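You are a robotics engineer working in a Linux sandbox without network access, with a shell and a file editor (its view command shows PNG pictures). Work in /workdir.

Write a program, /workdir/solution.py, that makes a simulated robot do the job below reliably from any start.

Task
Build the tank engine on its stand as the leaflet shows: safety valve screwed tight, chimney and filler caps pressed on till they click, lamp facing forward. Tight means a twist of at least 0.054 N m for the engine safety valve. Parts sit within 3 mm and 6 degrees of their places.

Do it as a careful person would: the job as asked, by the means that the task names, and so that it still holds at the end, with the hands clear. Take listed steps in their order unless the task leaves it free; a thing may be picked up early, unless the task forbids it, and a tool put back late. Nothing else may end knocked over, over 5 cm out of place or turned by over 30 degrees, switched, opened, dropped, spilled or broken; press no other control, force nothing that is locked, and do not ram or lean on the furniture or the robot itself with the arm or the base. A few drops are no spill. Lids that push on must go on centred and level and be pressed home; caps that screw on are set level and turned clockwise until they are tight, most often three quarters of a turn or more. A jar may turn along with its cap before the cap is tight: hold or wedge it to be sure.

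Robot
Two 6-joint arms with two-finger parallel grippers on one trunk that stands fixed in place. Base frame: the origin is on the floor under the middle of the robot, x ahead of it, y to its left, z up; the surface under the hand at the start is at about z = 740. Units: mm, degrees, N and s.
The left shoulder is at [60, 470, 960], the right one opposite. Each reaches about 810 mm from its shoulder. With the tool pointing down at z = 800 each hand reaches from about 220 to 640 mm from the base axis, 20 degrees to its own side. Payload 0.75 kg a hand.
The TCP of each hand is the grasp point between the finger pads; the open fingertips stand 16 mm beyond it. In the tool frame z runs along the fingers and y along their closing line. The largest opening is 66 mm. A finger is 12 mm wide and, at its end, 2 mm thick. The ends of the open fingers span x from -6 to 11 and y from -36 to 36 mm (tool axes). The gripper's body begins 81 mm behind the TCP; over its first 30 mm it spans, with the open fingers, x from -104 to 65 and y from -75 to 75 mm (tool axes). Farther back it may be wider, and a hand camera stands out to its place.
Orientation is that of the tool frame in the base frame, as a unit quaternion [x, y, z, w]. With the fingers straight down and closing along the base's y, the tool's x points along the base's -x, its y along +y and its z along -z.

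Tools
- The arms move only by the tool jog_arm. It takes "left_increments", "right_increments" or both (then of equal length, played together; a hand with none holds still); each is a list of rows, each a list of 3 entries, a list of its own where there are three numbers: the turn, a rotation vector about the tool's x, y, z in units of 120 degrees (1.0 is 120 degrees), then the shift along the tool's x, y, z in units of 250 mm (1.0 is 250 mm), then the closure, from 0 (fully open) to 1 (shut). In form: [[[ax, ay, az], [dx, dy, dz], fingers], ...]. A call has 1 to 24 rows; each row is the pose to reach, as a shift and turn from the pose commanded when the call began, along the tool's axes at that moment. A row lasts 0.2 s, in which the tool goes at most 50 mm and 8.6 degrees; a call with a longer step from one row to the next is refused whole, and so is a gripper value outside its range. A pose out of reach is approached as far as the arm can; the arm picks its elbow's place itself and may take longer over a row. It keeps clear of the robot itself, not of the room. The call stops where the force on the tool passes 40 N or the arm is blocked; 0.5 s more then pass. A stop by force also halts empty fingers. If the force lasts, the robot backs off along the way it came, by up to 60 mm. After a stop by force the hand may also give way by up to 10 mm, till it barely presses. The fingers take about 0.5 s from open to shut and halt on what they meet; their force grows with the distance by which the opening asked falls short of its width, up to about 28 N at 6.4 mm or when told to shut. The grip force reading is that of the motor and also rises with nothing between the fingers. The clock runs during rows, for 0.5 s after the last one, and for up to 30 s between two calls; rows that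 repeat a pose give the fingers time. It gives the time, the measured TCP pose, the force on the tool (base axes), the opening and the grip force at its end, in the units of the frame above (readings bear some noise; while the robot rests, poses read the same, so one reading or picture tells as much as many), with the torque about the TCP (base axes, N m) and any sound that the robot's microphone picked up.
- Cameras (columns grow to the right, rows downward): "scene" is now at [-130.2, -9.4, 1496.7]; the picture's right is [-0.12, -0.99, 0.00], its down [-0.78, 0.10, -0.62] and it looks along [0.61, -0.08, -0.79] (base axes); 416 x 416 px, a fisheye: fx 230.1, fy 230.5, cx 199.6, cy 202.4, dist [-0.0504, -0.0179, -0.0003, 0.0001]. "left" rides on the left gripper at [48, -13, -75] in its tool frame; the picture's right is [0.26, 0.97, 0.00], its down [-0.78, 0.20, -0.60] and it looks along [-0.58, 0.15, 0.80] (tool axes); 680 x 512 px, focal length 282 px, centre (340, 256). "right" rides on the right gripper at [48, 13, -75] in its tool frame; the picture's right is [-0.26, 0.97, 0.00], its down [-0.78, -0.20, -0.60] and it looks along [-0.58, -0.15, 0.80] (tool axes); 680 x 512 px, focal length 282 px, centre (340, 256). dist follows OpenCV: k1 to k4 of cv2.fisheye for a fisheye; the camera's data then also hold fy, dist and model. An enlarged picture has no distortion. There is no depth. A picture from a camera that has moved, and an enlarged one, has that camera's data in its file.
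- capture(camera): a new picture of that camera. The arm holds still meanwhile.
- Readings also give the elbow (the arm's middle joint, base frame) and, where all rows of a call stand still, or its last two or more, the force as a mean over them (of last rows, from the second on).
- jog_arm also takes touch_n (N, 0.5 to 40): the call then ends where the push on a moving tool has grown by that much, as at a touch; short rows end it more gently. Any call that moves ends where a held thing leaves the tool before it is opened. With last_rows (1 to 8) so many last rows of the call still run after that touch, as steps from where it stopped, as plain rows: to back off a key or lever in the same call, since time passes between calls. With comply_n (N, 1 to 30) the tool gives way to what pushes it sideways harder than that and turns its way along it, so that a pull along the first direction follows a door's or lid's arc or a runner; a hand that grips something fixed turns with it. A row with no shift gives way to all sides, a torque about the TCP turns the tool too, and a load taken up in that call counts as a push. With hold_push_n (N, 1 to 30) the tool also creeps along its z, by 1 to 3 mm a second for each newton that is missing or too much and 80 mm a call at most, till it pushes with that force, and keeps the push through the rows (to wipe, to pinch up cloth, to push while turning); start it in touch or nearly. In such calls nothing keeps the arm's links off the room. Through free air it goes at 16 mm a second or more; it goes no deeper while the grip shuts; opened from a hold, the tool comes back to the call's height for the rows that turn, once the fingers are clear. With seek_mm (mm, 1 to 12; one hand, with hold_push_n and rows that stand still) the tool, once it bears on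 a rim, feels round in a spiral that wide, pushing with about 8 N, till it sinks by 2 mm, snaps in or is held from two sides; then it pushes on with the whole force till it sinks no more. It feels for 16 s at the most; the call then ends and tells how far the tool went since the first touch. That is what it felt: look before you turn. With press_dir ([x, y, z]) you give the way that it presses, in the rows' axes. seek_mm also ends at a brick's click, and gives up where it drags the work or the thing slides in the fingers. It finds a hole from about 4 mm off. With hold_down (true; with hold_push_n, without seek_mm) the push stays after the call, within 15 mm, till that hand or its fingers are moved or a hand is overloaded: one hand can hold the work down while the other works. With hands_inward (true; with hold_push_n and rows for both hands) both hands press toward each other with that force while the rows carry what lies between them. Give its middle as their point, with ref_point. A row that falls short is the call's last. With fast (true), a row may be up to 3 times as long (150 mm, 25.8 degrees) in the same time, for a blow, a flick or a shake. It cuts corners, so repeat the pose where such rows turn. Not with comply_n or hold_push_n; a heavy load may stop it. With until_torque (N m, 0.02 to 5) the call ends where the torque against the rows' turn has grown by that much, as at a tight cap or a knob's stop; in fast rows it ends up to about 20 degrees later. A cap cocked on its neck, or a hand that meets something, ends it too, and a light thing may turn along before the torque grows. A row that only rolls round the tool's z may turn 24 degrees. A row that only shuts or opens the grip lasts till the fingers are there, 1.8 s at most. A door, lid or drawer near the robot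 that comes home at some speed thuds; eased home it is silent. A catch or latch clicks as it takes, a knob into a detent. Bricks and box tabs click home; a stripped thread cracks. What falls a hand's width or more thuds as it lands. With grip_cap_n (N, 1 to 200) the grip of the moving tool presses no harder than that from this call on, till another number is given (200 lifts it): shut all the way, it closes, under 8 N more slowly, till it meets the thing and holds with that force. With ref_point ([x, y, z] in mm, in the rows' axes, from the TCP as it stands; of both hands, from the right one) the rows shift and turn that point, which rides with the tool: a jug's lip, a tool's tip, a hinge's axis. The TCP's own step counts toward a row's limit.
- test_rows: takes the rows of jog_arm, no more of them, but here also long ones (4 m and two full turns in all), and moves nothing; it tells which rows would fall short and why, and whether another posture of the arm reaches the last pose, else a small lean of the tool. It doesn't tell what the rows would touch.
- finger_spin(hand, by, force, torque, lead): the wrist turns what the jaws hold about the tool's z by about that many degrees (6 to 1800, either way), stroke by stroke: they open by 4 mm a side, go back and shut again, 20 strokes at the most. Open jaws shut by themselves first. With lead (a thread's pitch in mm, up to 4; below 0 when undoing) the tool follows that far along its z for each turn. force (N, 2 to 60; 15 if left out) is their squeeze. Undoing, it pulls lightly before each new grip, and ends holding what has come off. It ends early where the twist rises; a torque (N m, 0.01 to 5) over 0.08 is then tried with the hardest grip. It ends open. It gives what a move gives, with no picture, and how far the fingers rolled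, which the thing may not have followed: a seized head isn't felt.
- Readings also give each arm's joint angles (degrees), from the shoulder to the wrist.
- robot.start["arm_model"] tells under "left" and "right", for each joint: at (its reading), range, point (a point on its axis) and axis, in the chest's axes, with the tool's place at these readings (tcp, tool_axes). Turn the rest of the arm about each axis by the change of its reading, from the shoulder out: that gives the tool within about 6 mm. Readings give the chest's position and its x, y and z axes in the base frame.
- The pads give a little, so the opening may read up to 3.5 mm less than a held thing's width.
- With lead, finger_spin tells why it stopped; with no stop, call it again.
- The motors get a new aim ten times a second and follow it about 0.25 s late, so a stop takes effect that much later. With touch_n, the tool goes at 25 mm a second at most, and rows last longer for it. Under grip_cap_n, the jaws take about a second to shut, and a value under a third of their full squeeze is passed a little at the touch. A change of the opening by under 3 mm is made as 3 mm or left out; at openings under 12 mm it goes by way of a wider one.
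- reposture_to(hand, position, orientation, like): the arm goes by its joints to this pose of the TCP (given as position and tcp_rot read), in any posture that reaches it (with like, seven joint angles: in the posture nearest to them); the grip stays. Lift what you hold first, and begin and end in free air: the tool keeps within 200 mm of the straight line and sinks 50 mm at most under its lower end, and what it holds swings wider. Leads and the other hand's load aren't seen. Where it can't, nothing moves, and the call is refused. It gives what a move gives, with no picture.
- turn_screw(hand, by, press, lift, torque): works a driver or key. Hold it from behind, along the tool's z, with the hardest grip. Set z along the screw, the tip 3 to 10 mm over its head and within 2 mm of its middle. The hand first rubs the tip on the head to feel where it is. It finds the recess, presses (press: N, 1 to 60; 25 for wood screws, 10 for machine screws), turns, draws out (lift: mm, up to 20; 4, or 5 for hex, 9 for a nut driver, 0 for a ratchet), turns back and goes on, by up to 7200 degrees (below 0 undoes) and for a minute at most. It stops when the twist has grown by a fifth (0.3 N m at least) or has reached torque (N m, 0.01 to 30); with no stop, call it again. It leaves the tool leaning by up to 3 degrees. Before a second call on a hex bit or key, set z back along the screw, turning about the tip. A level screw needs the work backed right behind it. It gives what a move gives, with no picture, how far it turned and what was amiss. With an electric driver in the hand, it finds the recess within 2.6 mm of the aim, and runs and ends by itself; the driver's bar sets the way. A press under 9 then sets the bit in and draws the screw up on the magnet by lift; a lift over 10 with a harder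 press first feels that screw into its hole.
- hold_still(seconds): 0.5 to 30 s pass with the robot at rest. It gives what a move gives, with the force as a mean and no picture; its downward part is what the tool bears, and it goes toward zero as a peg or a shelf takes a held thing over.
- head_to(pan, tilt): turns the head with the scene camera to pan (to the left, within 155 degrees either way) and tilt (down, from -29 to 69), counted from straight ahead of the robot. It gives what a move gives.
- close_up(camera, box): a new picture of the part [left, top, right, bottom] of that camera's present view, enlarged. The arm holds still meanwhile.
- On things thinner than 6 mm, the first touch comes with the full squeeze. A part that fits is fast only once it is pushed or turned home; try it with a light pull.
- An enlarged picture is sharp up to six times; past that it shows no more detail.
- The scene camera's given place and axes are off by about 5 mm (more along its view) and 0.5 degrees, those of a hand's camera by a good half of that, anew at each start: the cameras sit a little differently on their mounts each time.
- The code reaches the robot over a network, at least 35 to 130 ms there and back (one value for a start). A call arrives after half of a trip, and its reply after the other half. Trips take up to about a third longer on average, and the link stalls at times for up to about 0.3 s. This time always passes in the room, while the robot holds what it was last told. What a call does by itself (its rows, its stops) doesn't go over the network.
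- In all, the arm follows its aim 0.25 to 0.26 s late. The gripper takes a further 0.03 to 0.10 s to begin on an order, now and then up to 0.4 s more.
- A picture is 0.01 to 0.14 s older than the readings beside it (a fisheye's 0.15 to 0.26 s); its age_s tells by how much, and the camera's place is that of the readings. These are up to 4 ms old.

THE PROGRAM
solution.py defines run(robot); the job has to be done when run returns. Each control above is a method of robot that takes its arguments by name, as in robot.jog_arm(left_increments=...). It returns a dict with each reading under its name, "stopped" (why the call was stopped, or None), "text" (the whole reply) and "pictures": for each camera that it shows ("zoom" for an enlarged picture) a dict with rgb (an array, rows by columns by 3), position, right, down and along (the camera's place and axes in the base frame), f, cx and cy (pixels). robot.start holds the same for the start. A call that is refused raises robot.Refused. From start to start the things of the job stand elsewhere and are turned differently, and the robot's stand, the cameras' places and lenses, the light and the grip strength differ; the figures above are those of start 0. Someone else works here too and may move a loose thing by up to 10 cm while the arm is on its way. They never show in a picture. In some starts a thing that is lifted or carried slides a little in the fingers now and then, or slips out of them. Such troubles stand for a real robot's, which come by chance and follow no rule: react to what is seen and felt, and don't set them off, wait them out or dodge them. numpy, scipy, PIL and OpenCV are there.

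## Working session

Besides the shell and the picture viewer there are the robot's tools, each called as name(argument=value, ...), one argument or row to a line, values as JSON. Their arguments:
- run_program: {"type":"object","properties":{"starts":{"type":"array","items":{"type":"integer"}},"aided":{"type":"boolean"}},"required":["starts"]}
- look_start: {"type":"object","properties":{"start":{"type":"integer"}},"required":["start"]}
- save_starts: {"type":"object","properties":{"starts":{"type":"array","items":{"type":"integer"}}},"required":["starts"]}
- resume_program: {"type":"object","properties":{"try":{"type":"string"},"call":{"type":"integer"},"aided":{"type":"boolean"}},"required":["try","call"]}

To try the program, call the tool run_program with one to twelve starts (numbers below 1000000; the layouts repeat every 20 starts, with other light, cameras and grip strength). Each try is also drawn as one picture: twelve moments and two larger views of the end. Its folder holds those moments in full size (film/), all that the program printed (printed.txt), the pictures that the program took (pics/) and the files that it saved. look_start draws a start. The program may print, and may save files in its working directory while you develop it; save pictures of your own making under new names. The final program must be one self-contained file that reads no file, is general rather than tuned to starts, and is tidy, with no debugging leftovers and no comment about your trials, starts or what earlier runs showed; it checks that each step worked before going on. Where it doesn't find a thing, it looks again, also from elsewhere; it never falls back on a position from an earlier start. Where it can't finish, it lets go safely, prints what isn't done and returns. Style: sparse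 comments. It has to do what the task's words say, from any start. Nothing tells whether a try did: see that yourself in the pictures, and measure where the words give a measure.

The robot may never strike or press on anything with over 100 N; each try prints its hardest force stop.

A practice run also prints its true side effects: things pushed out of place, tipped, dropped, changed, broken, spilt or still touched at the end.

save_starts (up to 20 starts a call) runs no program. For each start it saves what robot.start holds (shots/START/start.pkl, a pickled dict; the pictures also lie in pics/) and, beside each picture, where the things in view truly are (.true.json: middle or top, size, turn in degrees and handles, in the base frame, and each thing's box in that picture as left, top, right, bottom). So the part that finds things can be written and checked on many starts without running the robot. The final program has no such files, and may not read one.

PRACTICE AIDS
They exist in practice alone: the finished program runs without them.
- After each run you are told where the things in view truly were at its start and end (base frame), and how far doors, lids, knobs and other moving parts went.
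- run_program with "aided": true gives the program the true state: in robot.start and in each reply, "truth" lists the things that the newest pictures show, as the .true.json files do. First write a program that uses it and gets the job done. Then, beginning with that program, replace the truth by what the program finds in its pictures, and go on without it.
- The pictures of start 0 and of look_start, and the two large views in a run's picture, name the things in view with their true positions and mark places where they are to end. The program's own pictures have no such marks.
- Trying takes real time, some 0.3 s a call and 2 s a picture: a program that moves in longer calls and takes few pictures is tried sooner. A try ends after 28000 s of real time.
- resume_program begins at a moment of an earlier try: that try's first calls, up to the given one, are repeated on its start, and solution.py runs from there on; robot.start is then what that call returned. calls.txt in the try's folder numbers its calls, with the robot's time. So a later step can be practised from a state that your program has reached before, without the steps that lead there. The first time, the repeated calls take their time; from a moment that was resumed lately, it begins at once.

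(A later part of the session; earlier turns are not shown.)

View /workdir/v/a.png

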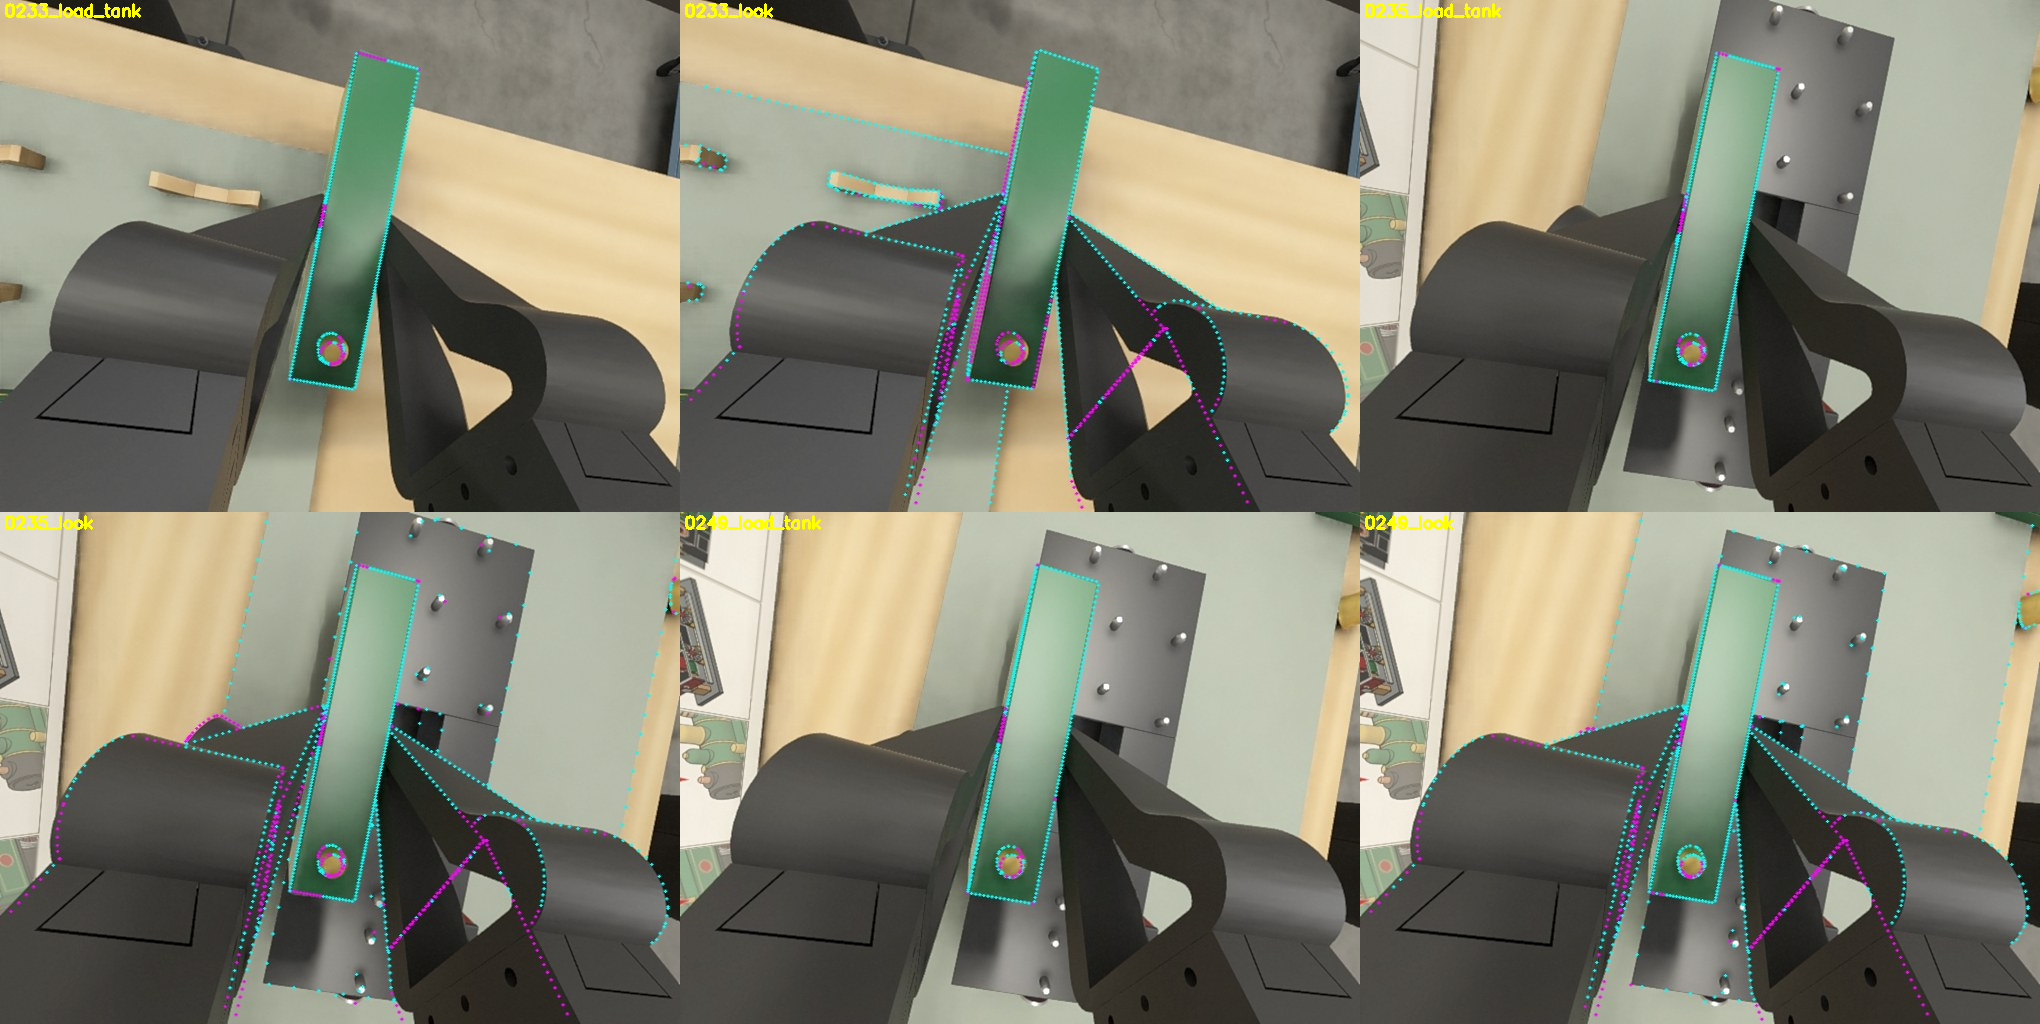

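```bash
cd /workdir; grep -E "load|RESULT|plan" runs/031_start8/trace.txt | cut -c1-150; awk '/RESULT \(2.5, 2.5\)/,/RESULT \(-2.5/' runs/031_start8/trace.txt | cut -c1-150
```

```text
235 0s  plan tank left cost 1.27 final tilts 36 37 w 20.40 0.1s
237 292s   load tank True m 0.80 sh 1.00 [0.6, -1.1, -0.7, 4.3, -1.3, 3.6] w 20.40 truth-me [-0.7, -8.6, -1.5] t6 y-90.0
241 297s RESULT (0, 0) True
244 300s   load tank True m 0.75 sh 1.00 [-0.2, 0.0, 0.2, 0.0, 0.1, 0.1] w 20.40 truth-me [-1.2, -8.6, -0.5] t0 y-90.0
257 319s RESULT (0, 2) True
260 322s   load tank True m 0.76 sh 1.00 [-0.0, -0.0, -0.1, -0.3, -0.4, -0.2] w 20.40 truth-me [-1.2, -8.3, -0.5] t1 y-90.0
274 342s RESULT (0, -2) True
277 346s   load tank True m 0.73 sh 1.00 [-0.2, 0.8, 0.1, -3.9, 0.1, -3.0] w 20.40 truth-me [1.2, -9.7, -0.4] t1 y-90.0
292 366s RESULT (0, 3.2) True
295 369s   load tank True m 0.77 sh 1.00 [0.1, 0.0, -0.1, -0.0, -0.1, -0.0] w 20.40 truth-me [0.6, -9.0, -0.9] t4 y-90.0
316 401s RESULT (0, -3.2) True
319 404s   load tank True m 0.76 sh 1.00 [0.1, -0.1, -0.1, -0.0, -0.2, 0.1] w 20.40 truth-me [-0.1, -9.2, -0.5] t4 y-90.0
332 423s RESULT (3, 0) True
335 426s   load tank True m 0.76 sh 1.00 [0.0, -0.0, 0.0, -0.0, -0.1, 0.0] w 20.40 truth-me [0.7, -8.6, -0.3] t3 y-90.0
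353 455s RESULT (-3, 0) True
356 458s   load tank True m 0.76 sh 1.00 [-0.1, -0.1, -0.1, -0.1, 0.5, 0.3] w 20.40 truth-me [0.8, -9.5, -0.3] t3 y-90.0
367 472s RESULT (2.5, 2.5) True
370 476s   load tank True m 0.76 sh 1.00 [0.1, 0.0, 0.0, -0.0, -0.3, -0.0] w 20.40 truth-me [0.7, -9.1, -0.6] t3 y-90.0
385 502s RESULT (-2.5, -2.5) False
388 505s   load tank True m 0.76 sh 1.00 [-0.1, 0.0, -0.0, 0.1, -0.3, -0.1] w 20.40 truth-me [0.1, -8.6, -0.7] t3 y-90.0
406 531s RESULT (0, 0) True
367 472s RESULT (2.5, 2.5) True
368 474s     follow tank [1.7, -1.0, 0.9] q3 45 F 6
369 476s     follow tank [1.9, -1.4, 1.7] q3 41 F 18
370 476s   load tank True m 0.76 sh 1.00 [0.1, 0.0, 0.0, -0.0, -0.3, -0.0] w 20.40 truth-me [0.7, -9.1, -0.6] t3 y-90.0
371 477s     follow tank [2.0, -0.4, 2.9] q3 42 F 18
372 479s     follow tank [-0.2, -1.3, 1.4] q3 44 F 3
373 480s     follow tank [0.8, -0.1, -1.3] q3 42 F 6
374 482s     follow tank [0.0, -0.1, -0.6] q3 44 F 2
374 482s    settle [[0.0, 0.1, 0.6], [-0.2, 0.1, 0.6]] calls 4
377 485s     creep [0.8, -1.5, 5.8] [-0.5, -0.5, -0.1] F 7
378 487s     follow tank [0.9, -2.6, 6.7] q3 44 F 13
379 488s     follow tank [3.6, -0.1, 7.1] q3 42 F 19
380 490s     follow tank [0.6, -4.1, 6.5] q3 44 F 15
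381 493s     follow tank [2.6, -1.5, 6.8] q3 42 F 18
382 495s     follow tank [-0.6, -3.8, 6.1] q3 45 F 18
383 497s     follow tank [3.4, -0.9, 6.6] q3 41 F 20
384 499s     follow tank [-1.2, -4.9, 6.2] q3 45 F 16
385 502s     follow tank [2.4, -3.0, 6.9] q3 40 F 17
385 502s    STIR False [1.6, -9.0, 6.8] calls 8
385 502s RESULT (-2.5, -2.5) False
```

```bash
cd /workdir && cat src/d_vision.py
```

```text
from c_models import *


# ---------------------------------------------------------------- pictures

TONE_AXES = np.array([[0.3, 0.5, 0.2], [1.5, -1.5, 0], [0.75, 0.75, -1.5]], np.float32)
BOARD_RGB, TABLE_RGB = np.float32([150, 156, 138]), np.float32([208, 178, 127])
# Each paint is a mixture of Gaussians in tone: weight, mean and the lower triangle of the covariance's root.
PAINTS = {
    WOOD: [(0.88, 5.25, 0.21, 0.54, 0.13, -0.01, 0.04, -0.02, 0.03, 0.05),
           (0.12, 4.59, 0.3, 0.69, 0.22, 0, 0.04, 0.01, 0.05, 0.07)],
    BOARD: [(0.97, 5.1, -0.05, 0.14, 0.13, 0, 0.02, 0, 0, 0.03),
            (0.03, 4.36, -0.04, 0.15, 0.35, -0.01, 0.04, 0.01, 0.01, 0.04)],
    SLATE: [(1, 4.98, -0.03, -0.02, 0.21, 0.01, 0.03, 0, 0.01, 0.04)],
    PAPER: [(1, 5.4, 0.03, 0.08, 0.18, 0, 0.04, 0, 0.02, 0.05)],
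    YELLOW: [(1, 4.88, 0.34, 1.78, 0.24, -0.04, 0.04, 0.02, 0.04, 0.2)],
    GREEN: [(0.67, 4.46, -0.76, 0.19, 0.27, 0.03, 0.19, -0.03, 0, 0.05),
            (0.33, 4.18, -0.51, 0.36, 0.25, 0.05, 0.19, 0.07, 0.07, 0.09)],
    BLACK: [(0.58, 4.34, 0.02, 0.05, 0.32, 0, 0.03, -0.01, 0, 0.04),
            (0.27, 3.82, 0.01, 0.13, 0.29, 0.03, 0.07, 0.02, 0.03, 0.06),
            (0.15, 3.94, 0.16, 0.34, 0.24, 0.03, 0.07, 0.05, 0.1, 0.07)],
    RED: [(0.88, 4.06, 1.27, 0.85, 0.15, 0.03, 0.28, 0.02, 0.14, 0.05),
          (0.12, 4.51, 0.97, 0.71, 0.41, -0.21, 0.3, -0.23, 0.16, 0.06)],
    BLUE: [(1, 4.47, -0.61, -0.96, 0.19, -0.02, 0.13, 0, 0.11, 0.05)],
    BRASS: [(0.65, 4.93, 0.26, 1.14, 0.17, 0.01, 0.05, -0.04, 0.03, 0.07),
            (0.19, 5.36, 0.13, 0.68, 0.19, -0.06, 0.05, -0.22, 0.15, 0.12),
            (0.16, 4.73, 0.43, 1.45, 0.17, 0, 0.06, 0.02, 0.08, 0.08)],
    COPPER: [(0.76, 4.85, 0.57, 0.89, 0.24, -0.08, 0.09, -0.12, 0.08, 0.07),
             (0.24, 4.38, 0.52, 0.98, 0.23, -0.03, 0.16, 0, 0.03, 0.13)],
    STEEL: [(0.73, 5.03, 0, 0.05, 0.35, 0.01, 0.03, 0, 0.03, 0.06),
            (0.27, 4.87, 0.06, 0.26, 0.15, 0.03, 0.1, 0.04, 0.14, 0.06)],
    WHITE: [(0.89, 5.19, 0.04, 0.16, 0.25, -0.01, 0.03, -0.04, 0.01, 0.04),
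            (0.11, 4.97, 0.09, 0.26, 0.16, 0.01, 0.04, 0, 0.04, 0.04)],
    CREAM: [(1, 5.41, 0.05, 0.17, 0.11, 0, 0.03, -0.01, 0.01, 0.04)],
    SPOKES: [(0.78, 4.06, 1.12, 0.76, 0.25, -0.05, 0.23, -0.02, 0.13, 0.06),
             (0.22, 3.79, 0.63, 0.51, 0.2, 0.01, 0.36, 0.01, 0.22, 0.08)],
}


def tone(rgb):
    """Log brightness and two opponent colours."""
    return np.log(rgb + np.float32(16)) @ TONE_AXES.T


def paint_table():
    """For each paint and each of 64^3 colours, how well they agree, from 0 to 1."""
    tones = tone(np.indices((64, 64, 64), np.float32).reshape(3, -1).T * 4 + 2)
    density = np.zeros((len(PAINTS), len(tones)), np.float32)
    for paint, mixture in PAINTS.items():
        for weight, *numbers in mixture:
            root = np.zeros((3, 3))
            root[np.tril_indices(3)] = numbers[3:]
            far = np.sum(((tones - numbers[:3]) @ np.linalg.inv(root).T) ** 2, 1)
            density[paint] += weight / np.linalg.det(root) * (1 + far / 12) ** -7.5
    density /= density + 0.08 * density.max(0) + 1
    coal, dim = density[[BLACK, GREEN]].max(0), np.interp(tones[:, 0], [4.4, 5], [0.8, 0.25])
    return np.vstack([density, coal, dim], dtype=np.float32)


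PAINT_TABLE = paint_table()


def shade(rgb):
    r, g, b = np.moveaxis(np.minimum(rgb, 255).astype(np.int32) >> 2, -1, 0)
    return r << 12 | g << 6 | b


def paint_chance(rgb, paint):
    return np.where(paint < 0, 0.5, PAINT_TABLE[paint, shade(rgb)])


class Camera(Body):
    def __init__(self, local, carrier=None):
        super().__init__("camera", None, local, carrier)
        self.balance = np.ones(3, np.float32)


class View:
    """A pinhole picture, the camera that took it and what else stood in its way."""

    def __init__(self, rgb, f, centre, camera, screens=()):
        self.levels, self.f, self.centre = [rgb], f, np.array(centre, float)
        self.camera, self.screens = camera, list(screens)
        self.size = np.array(rgb.shape[1::-1])

    @property
    def eye(self):
        return self.camera.T[:3, 3]

    def frozen(self):
        """The same view, no longer moving with the hand."""
        camera = Camera(self.camera.T)
        camera.balance = self.camera.balance
        return View(self.levels[0], self.f, self.centre, camera, [body.at(body.T) for body in self.screens])

    def shows(self, body, others):
        """The share of a body that is in the picture and not hidden."""
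        points = apply(body.T, body.shape.skin(60)[0])
        return np.mean(self.holds(self.project(points), 8) & in_sight(self.eye, points, [*others, *self.screens], 3))

    def project(self, points):
        T = self.camera.T
        c = (points - T[:3, 3]) @ T[:3, :3]
        return c[..., :2] / np.maximum(c[..., 2:], 1e-3) * self.f + self.centre

    def rays(self, uv):
        flat = (np.asarray(uv, float) - self.centre) / self.f
        return unit(np.insert(flat, 2, 1, -1) @ self.camera.T[:3, :3].T)

    def holds(self, uv, margin=2):
        return np.all((uv > margin) & (uv < self.size - margin), -1)

    def colours(self, uv, step=1.0):
        """Colours at a grid of pixels that lie about a step apart."""
        level = int(np.clip(np.log2(step * 1.2), 0, 4))
        while len(self.levels) <= level:
            self.levels.append(cv2.pyrDown(self.levels[-1]))
        at = ((uv - 0.5) / 2 ** level).astype(np.float32).reshape(len(uv), -1, 2)
        rgb = cv2.remap(self.levels[level], at, None, cv2.INTER_LINEAR, borderMode=cv2.BORDER_REPLICATE)
        return rgb.reshape(uv.shape[:-1] + (3,)) * self.camera.balance


# ---------------------------------------------------------------- fitting bodies to the edges in pictures

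class Edges(namedtuple("Edges", "offsets weights step noise worth")):
    """For each sample of an outline, the likeliest edges across it in a picture."""

    def chances(self, moved, blur):
        width = np.maximum(blur * self.step, 1.3 * self.noise)
        return self.weights * np.exp(-0.5 * ((self.offsets - moved[..., None]) / width[:, None]) ** 2)

    def match(self, moved, blur):
        """The likely offset of each sample's edge, and the belief in it, once the samples have moved."""
        chances = self.chances(moved, blur)
        total = chances.sum(-1)
        return np.sum(chances * self.offsets, -1) / (total + 1e-12), total / (total + 0.06)


class Outline:
    """Even samples of the edges that a body shows to a camera."""

    def __init__(self, body, view, others, count):
        shape, T = body.shape, body.T
        eye = apply(inv(T), view.eye)
        start, run = shape.segments[:, 0], shape.segments[:, 1] - shape.segments[:, 0]
        facing = np.einsum("nkj,nj->nk", shape.sides, eye - start) > 0
        k = np.flatnonzero(np.where(shape.sharp, facing.any(1), facing[:, 0] != facing[:, 1]))
        k = k[view.holds(view.project(apply(T, start[k] + run[k] / 2)))]
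        ray = start[k] - eye
        length = np.cumsum(norm(np.cross(run[k], ray)) / np.sum(ray * ray, 1))
        total = length[-1] if len(k) else 0
        count = min(count, int(total * view.f / 2))
        place = (np.arange(count) + 0.5) / max(count, 1) * total
        i = np.searchsorted(length, place)
        k, share = k[i], 1 - (length[i] - place) / np.diff(length, prepend=0)[i]
        points = start[k] + run[k] * share[:, None] + shape.inset[k]
        across = unit(np.cross(run[k], points - eye))
        across *= np.where(np.einsum("nkj,nj->n", shape.sides[k], across) < 0, -1, 1)[:, None]
        distance = norm(points - eye)
        both = points - shape.inset[k] + across * np.array([-0.1, 0.1])[:, None, None]
        hit, face = (x.reshape(2, -1) for x in shape.cast(eye, both.reshape(-1, 3)))
        paints = np.where(face < 0, -1, shape.face_paints[face])
        behind = (hit[1] - 1) * distance
        flush = np.sum(shape.face_normals[face[0]] * shape.face_normals[face[1]], 1) > 0.75
        seam = flush & (paints[0] == paints[1]) & (behind < 1.5)
        keep = np.flatnonzero((behind > -1) & (face[0] >= 0) & ~seam & (paints != COAL).all(0))
        points = apply(T, points[keep])
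        hit, paint = first_hit(view.eye, apply(T, both[1, keep]), others)
        beyond = (hit - 1) * distance[keep]
        outer = np.where(beyond < behind[keep], paint, paints[1, keep])
        clear = (beyond > -1) & view.holds(view.project(points), 3)
        keep = keep[clear]
        self.body, self.view, self.segment, self.share = body, view, k[keep], share[keep]
        self.points, self.across, self.distance = points[clear], across[keep] @ T[:3, :3].T, distance[keep]
        self.inner, self.outer = paints[0, keep], outer[clear]
        self.spacing = total / max(count, 1) * self.distance

    def search(self, reach):
        """Looks across each sample for the three likeliest edges: their offsets (mm) and weights."""
        view, n = self.view, len(self.points)
        uv = view.project(self.points)
        sideways = view.project(self.points + 0.1 * self.across) * 10 - uv * 10
        tangent = unit(np.cross(self.across, self.points - view.eye))
        lengthways = view.project(self.points + 0.1 * tangent) * 10 - uv * 10
        pixel = 1 / norm(sideways)
        step = np.maximum(reach * self.distance / np.median(self.distance) / 10, 0.7 * pixel)
        grid = (uv[:, None, None] + np.arange(-14, 15)[:, None] * (sideways * step[:, None])[:, None, None]
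                + np.array([-1.5, 0, 1.5])[:, None, None] * (lengthways * step[:, None])[:, None, None])
        rgb = view.colours(grid, np.median(step / pixel))
        mean = (rgb[:, 0] + rgb[:, 1] + rgb[:, 2]) / 3
        line = mean @ TONE_AXES.T
        slope = norm(line[:, 4:] + 2 * line[:, 3:-1] - 2 * line[:, 1:-3] - line[:, :-4]) / 3
        skew = norm((rgb[:, 2, 3:-3] - rgb[:, 0, 3:-3]) @ TONE_AXES.T) * 0.8
        before, here, after = slope[:, :-2], slope[:, 1:-1], slope[:, 2:]
        faint = 0.055 * (line[:, :-6, 0] + line[:, 6:, 0] + 40)
        weight = (here > before) * (here >= after) * here ** 2 / (here ** 2 + faint ** 2)
        weight *= (here ** 2 / (here ** 2 + skew ** 2 + 1e-9)) ** 2 * view.holds(grid[:, 1, 3:-3])
        own = paint_chance(mean, self.inner[:, None])
        weight *= (0.2 + 0.8 * own[:, :-6]) * (1 - 0.7 * own[:, 6:] * (self.inner != self.outer)[:, None])
        best = np.arange(n)[:, None], np.argsort(-weight, 1)[:, :3]
        fine = (before - after)[best] / np.minimum(2 * (before - 2 * here + after)[best], -1e-9)
        self.edges = Edges((best[1] - 11 + np.clip(fine, -1, 1)) * step[:, None], weight[best], step,
                           np.hypot(0.1, np.maximum(0.4 * pixel, 0.3 * step)),
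                           np.minimum(self.spacing / 3, 1) * np.minimum(0.7 / pixel, 1) ** 3)
        return self

    def borne_out(self, blur=1.0):
        """The length of the edges that lie where they should."""
        return self.spacing @ self.edges.match(np.zeros(len(self.points)), blur)[1]

    def lever(self, body):
        """How far the samples move across for a shift (mm) and a turn (degrees) of a body."""
        sign = self.body.rides_on(body) - self.view.camera.rides_on(body)
        return sign * np.hstack([self.across, np.radians(np.cross(self.points - body.middle, self.across))])


def leeway(shift_mm, turn_deg, axes=np.eye(3)):
    """Covariance of a pose, from spreads along some axes."""
    basis = np.kron(np.eye(2), axes)
    return basis @ np.diag(np.r_[np.broadcast_to(shift_mm, 3), np.broadcast_to(turn_deg, 3)] ** 2.0) @ basis.T


def offset(body, T):
    """Shift of a body's middle, and its turn, from another pose of it."""
    return np.r_[body.middle - body.at(T).middle, rotvec(body.T[:3, :3] @ T[:3, :3].T)]


def nudge(body, change):
    body.T = shift(change[:3]) @ turned(body.T, rot(change[3:]), body.middle)


def outlines(views, seen, others, reach, count):
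    found = []
    for view in views:
        for body in seen:
            screens = [b for b in (*seen, *others, *view.screens) if b is not body]
            line = Outline(body, view, screens, count)
            if len(line.points) > 5:
                found.append(line.search(reach))
    return found


def fit(views, seen, free, others=(), reaches=(4, 2, 1), count=260, homes=None, guesses=0):
    """Moves the free bodies, each within its leeway, till the edges of the seen ones lie on those in the views.

    Of so many guesses the best are followed up. Returns the covariance of each free body's pose."""
    bodies = list(free)
    homes = {body: body.local for body in bodies} | (homes or {})
    spread = block_diag(*[free[body] for body in bodies])
    prior = np.linalg.inv(spread)
    for reach in reaches:
        lines = outlines(views, seen, others, reach, count)
        if not lines:
            break
        edges = Edges(*[np.concatenate([getattr(line.edges, name) for line in lines]) for name in Edges._fields])
        lever = np.vstack([np.hstack([line.lever(body) for body in bodies]) for line in lines])
        away = np.concatenate([offset(b, b.carrier.T @ homes[b] if b.carrier else homes[b]) for b in bodies])

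        def merit(changes, blur):
            seen_so = np.log(edges.chances(changes @ lever.T, blur).sum(-1) + 0.06) @ edges.worth
            return seen_so - 0.5 * np.sum((changes + away) @ prior * (changes + away), -1)

        changes = np.zeros((1, len(prior)))
        if guesses:
            tries = 1.5 * RANDOM.multivariate_normal(np.zeros(len(prior)), spread, guesses) - away
            changes = np.vstack([changes, tries[np.argsort(-merit(tries, 2.5))[:11]]])
        for blur in (5, 3.5, 2.5, 1.7, 1.2, 0.8, 0.8)[2 if guesses else 0:]:
            offsets, belief = edges.match(changes @ lever.T, blur)
            pulls = lever.T * (belief * edges.worth / (edges.noise ** 2 + (0.5 * blur * edges.step) ** 2))[:, None]
            normals = prior + pulls @ lever
            changes = np.linalg.solve(normals, pulls @ offsets[..., None] - (prior @ away)[:, None])[..., 0]
        best, guesses = np.argmax(merit(changes, 1)), 0
        spread = np.linalg.inv(normals[best])
        for k, body in enumerate(bodies):
            nudge(body, changes[best, 6 * k:6 * k + 6])
    return {body: spread[6 * k:6 * k + 6, 6 * k:6 * k + 6] for k, body in enumerate(bodies)}


Evidence = namedtuple("Evidence", "total match share")


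def evidence(views, body, others):
    """How much speaks for a body at its pose, how well it matches (0 to 1) and how much of it is in sight."""
    points, normals, piece, area = body.shape.skin(1500)
    points, normals, paints = apply(body.T, points), normals @ body.T[:3, :3].T, body.shape.paints[piece]
    total, painted, edged, share = 0.0, np.zeros(2), np.zeros(2), 0.0
    for view in views:
        screens = [b for b in (*others, *view.screens) if b is not body]
        facing = np.sum(normals * unit(view.eye - points), 1)
        i = np.flatnonzero(facing > 0.15)
        i = i[in_sight(view.eye, points[i], [body])]
        hit, behind = first_hit(view.eye, points[i], screens)
        uv = view.project(points[i])
        weight = facing[i] * area * (hit > 1 - 1.5 / norm(points[i] - view.eye)) * view.holds(uv)
        share = max(share, weight.sum() / (facing[i].sum() * area + 1e-9))
        if weight.sum() == 0:
            continue
        rgb = view.colours(uv[:, None])[:, 0]
        own = paint_chance(rgb, paints[i])
        rare = (np.bincount(paints[i], facing[i]) / facing[i].sum() + 0.03)[paints[i]] ** -0.5
        total += weight * rare @ (own - 0.5 * paint_chance(rgb, behind) - 0.35) / 3
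        painted += weight @ own, weight.sum()
        for line in outlines([view], [body], screens, 1.2, 300):
            total += line.borne_out() - 0.4 * line.spacing.sum()
            edged += line.borne_out(), line.spacing.sum()
    return Evidence(total, np.sqrt(painted[0] * edged[0] / (painted[1] * edged[1] + 1e-9)), share)
```

```bash
cd /workdir; wc -l src/*.py; ls runs | tail -30; cat dev/hook.py
```

```text
   144 src/a_base.py
   153 src/b_shape.py
   200 src/c_models.py
   306 src/d_vision.py
   327 src/e_search.py
   304 src/f_arm.py
   402 src/g_scene.py
   290 src/h_plan.py
   415 src/i_build.py
  2541 total
024_start11
024_start19
024_start8
025_start0
025_start1
025_start2
025_start3
025_start4
026_start0
026_start1
027_start0
027_start1
027_start2
028_start0
028_start1
028_start2
029_start0
029_start1
029_start11
029_start13
029_start14
029_start17
029_start2
029_start3
029_start5
029_start7
029_start8
029_start9
030_start8
031_start8
"""logging wrappers for development runs"""
import sys; sys.path.insert(0,'/workdir/dev')
from dv import *
import i_build, g_scene, f_arm, e_search, h_plan
from i_build import *
class Spy:
    def __init__(s,robot,n=0): s.r=robot; s.n=n; s.start=robot.start; s.Refused=robot.Refused; s.truth={}; s.t=0; s.texts=[]
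    def __getattr__(s,name):
        f=getattr(s.r,name)
        def call(**k):
            s.n+=1; r=f(**k); s.t=r.get('time_s',s.t); t=r.get('truth') or []
            s.seen=t['things'] if isinstance(t,dict) else t
            extra=[l for l in r['text'].split('\n') if l and not l.startswith(('left','right','time','chest','head','stops so','truth','pic','The pic'))]
            if extra and name not in('capture','close_up'): say('   !',name,str(extra)[:400])
            if name not in('capture','close_up'): s.texts.append((s.n,r['text']))
            return r
        return call
G={}
def say(*a):
    print('%d %.0fs'%(G['spy'].n,G['spy'].t),*[np.round(x,1).tolist() if isinstance(x,np.ndarray) else '%.2f'%x if isinstance(x,float) else x for x in a],file=G['f'],flush=True)
def wrap(cls,name,after,before=None):
    f=getattr(cls,name)
    def g(*a,**k):
        b=before(*a,**k) if before else None; r=f(*a,**k); after(r,b,*a,**k); return r
    setattr(cls,name,g)
def snap(tag,view,bodies,others):
    os.makedirs('o',exist_ok=True); im=draw(view,bodies,others,count=400)
    cv2.imwrite('o/%04d_%s.jpg'%(G['spy'].n,tag.replace(' ','')),im[:,:,::-1],[1,88])
def state(B):
    spy=B.scene.robot; holders=[B.scene]+B.scene.arms
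    for h in holders: h.robot=None
    keep=[(a.picture,a.reply) for a in B.scene.arms]
    for a in B.scene.arms: a.picture=None; a.reply={k:v for k,v in a.reply.items() if k!='pictures'}
    import io; buf=io.BytesIO(); P=pickle.Pickler(buf); ids={id(v):k for k,v in SHAPES.items()}
    P.persistent_id=lambda o: ids.get(id(o)); P.dump(B)
    for h in holders: h.robot=spy
    for a,(p,r) in zip(B.scene.arms,keep): a.picture,a.reply=p,r
    return buf.getvalue()
def restore(data,robot=None):
    import io; U=pickle.Unpickler(io.BytesIO(data) if isinstance(data,bytes) else open(data,'rb')); U.persistent_load=SHAPES.get; B=U.load()
    for h in [B.scene]+B.scene.arms: h.robot=robot
    return B
def keep(B,tag):
    os.makedirs('s',exist_ok=True); open('s/%04d_%s.pkl'%(G['spy'].n,tag.replace(' ','')),'wb').write(state(B))
def truth_of(part):
    X=[x for x in getattr(G['spy'],'seen',[]) if NAMES.get(x['name'])==part.kind]
    if not X: return ''
    x=min(X,key=lambda x:norm(part.middle-x['centre'])); return 'truth-me %s t%s y%s'%((x['centre']-part.middle).round(1).tolist(),x['tilt'],x['yaw'])
def install(robot,n=0,pics=True):
    import traceback
    spy=G['spy']=Spy(robot,n); G['f']=open('trace.txt','w') if pics else sys.stdout; i_build.print=lambda *a:say('>>>',*a)
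    if G.get('done'): return spy
    G['done']=1
    def rec(r,b,arm,*a,**k): G['view']=r
    wrap(Arm,'close_up',rec)
    def looked(r,b,S,arm,*a,**k):
        G['view']=r; d=offset(arm.tool,b)
        if norm(d[:3])>.8 or norm(d[3:])>.3: say('   look',arm.hand,d)
        elif norm(d)==0: say('   look',arm.hand,'NOT LOCATED')
        snap('look',r,[S.bench]+S.built+S.loose+arm.fingers,[]); keep(G['B'],'look')
    def exam(r,T,S,arm,view,part):
        v=G['view']; e=evidence([v],part,S.things(part))
        say('  exam',part.kind,r,'m %.2f sh %.2f'%e[1:],np.r_[part.middle-part.at(T).middle,misturn(part.kind,T,part.T)],'up %.2f'%part.T[2,2],'riv',[round(float(h)) for h,_ in part.rivals],truth_of(part)); snap('exam_'+part.kind,v,[part],S.things(part))
    def load(r,b,S,arm):
        part=arm.load; v=G['view']; e=evidence([v],part,S.things(part)); R=np.kron(np.eye(2),arm.tool.T[:3,:3].T)
        say('  load',part.kind,r,'m %.2f sh %.2f'%e[1:],R@offset(part,arm.tool.T@b),'w',arm.width,truth_of(part)); snap('load_'+part.kind,v,[part],S.things(part))
    def seated(r,b,B,arm,part,name):
        v=G['view']; e=evidence([v],part,B.scene.things(part)); d=inv(B.seat_pose(name))@nearest_twin(part.kind,part.T,B.seat_pose(name))
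        say('SEATED' if r else 'NOT SEATED',name,'m %.2f'%e.match,d[:3,3],rotvec(d[:3,:3]),'hd %.0f'%heading(part.T),'views',len(part.sights),truth_of(part),'cpu %.0f'%time.process_time(),'wall %.0f'%(time.time()-T0)); snap('seat_'+name,v,[part],B.scene.things(part))
    if pics:
        wrap(Scene,'look',looked,lambda S,arm,*a,**k:arm.tool.T)
        wrap(Scene,'confirm',exam,lambda S,arm,view,part:part.T); wrap(Scene,'look_at_load',load,lambda S,arm:arm.load.local)
        wrap(Builder,'seated',seated); wrap(Builder,'adopt',lambda r,b,B,part,name:(say('FITTED',name),keep(B,'after_'+name)))
        wrap(Scene,'find_parts',lambda r,b,S,v,*a,**k:(say('found',[p.kind for p in r],'missing',S.missing()),snap('parts',v,[S.bench]+S.loose,[]) if r else 0))
    def leg(r,b,P,*a,**k):
        say(' plan',P.part.kind,*(('none',) if r is None else (r.arm.hand,'cost',r.cost,'final' if r.final else 'stage %s'%r.target[:3,3].round(),'tilts %.0f %.0f'%(angle((r.source@r.grasp)[:3,2],-UP),angle((r.target@r.grasp)[:3,2],-UP)),'w',float(r.width))),'%.1fs'%(time.process_time()-b))
    wrap(Planner,'first_leg',leg,lambda *a,**k:time.process_time()); wrap(Planner,'in_place',leg,lambda *a,**k:time.process_time())
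    wrap(Arm,'follow',lambda r,b,arm,*a,**k:say('    follow',arm.load and arm.load.kind,(forward(arm.hand,arm.q)-forward(arm.hand,arm.intent))[:3,3],'q3 %.0f'%arm.q[2],'F %.0f'%norm(np.array(arm.reply[arm.hand+'_force']))))
    wrap(Arm,'settle',lambda r,b,arm,T,way,pts,*a,**k:say('   settle',arm.short_of(T,pts),'calls',G['spy'].n-b),lambda *a,**k:G['spy'].n)
    wrap(Arm,'creep',lambda r,b,arm,T,p,*a,**k:say('    creep',-arm.short_of(T,p),rotvec(arm.tool.T[:3,:3]@T[:3,:3].T),'F %.0f'%norm(np.array(arm.reply[arm.hand+'_force']))))
    wrap(Arm,'stir',lambda r,b,arm,T,p:say('   STIR',r,-arm.short_of(T,p),'calls',G['spy'].n-b),lambda *a:G['spy'].n)
    wrap(Scene,'relieve',lambda r,b,S,arm:say('   RELIEVE',b,arm.q,overload(arm.hand,b,arm.payload),overload(arm.hand,arm.q,arm.payload)),lambda S,arm:arm.q)
    wrap(Arm,'press',lambda r,b,arm,way,p:say('   press',arm.clicked,-arm.short_of(b[0],p),'calls',G['spy'].n-b[1]),lambda arm,*a:(arm.tool.T,G['spy'].n))
    wrap(Arm,'grip',lambda r,b,arm,o,**k:say('    grip',float(o),'w',arm.width,'f',arm.reply[arm.hand+'_grip_force'],(arm.tool.T-b)[:3,3]),lambda arm,*a,**k:arm.tool.T)
    adv=Builder.advance
    def advance(B,*a):
        try: return adv(B,*a)
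        except Setback: raise
        except Exception: say('BUG',traceback.format_exc()[-700:]); raise
    Builder.advance=advance
    return spy
T0=time.time()
```

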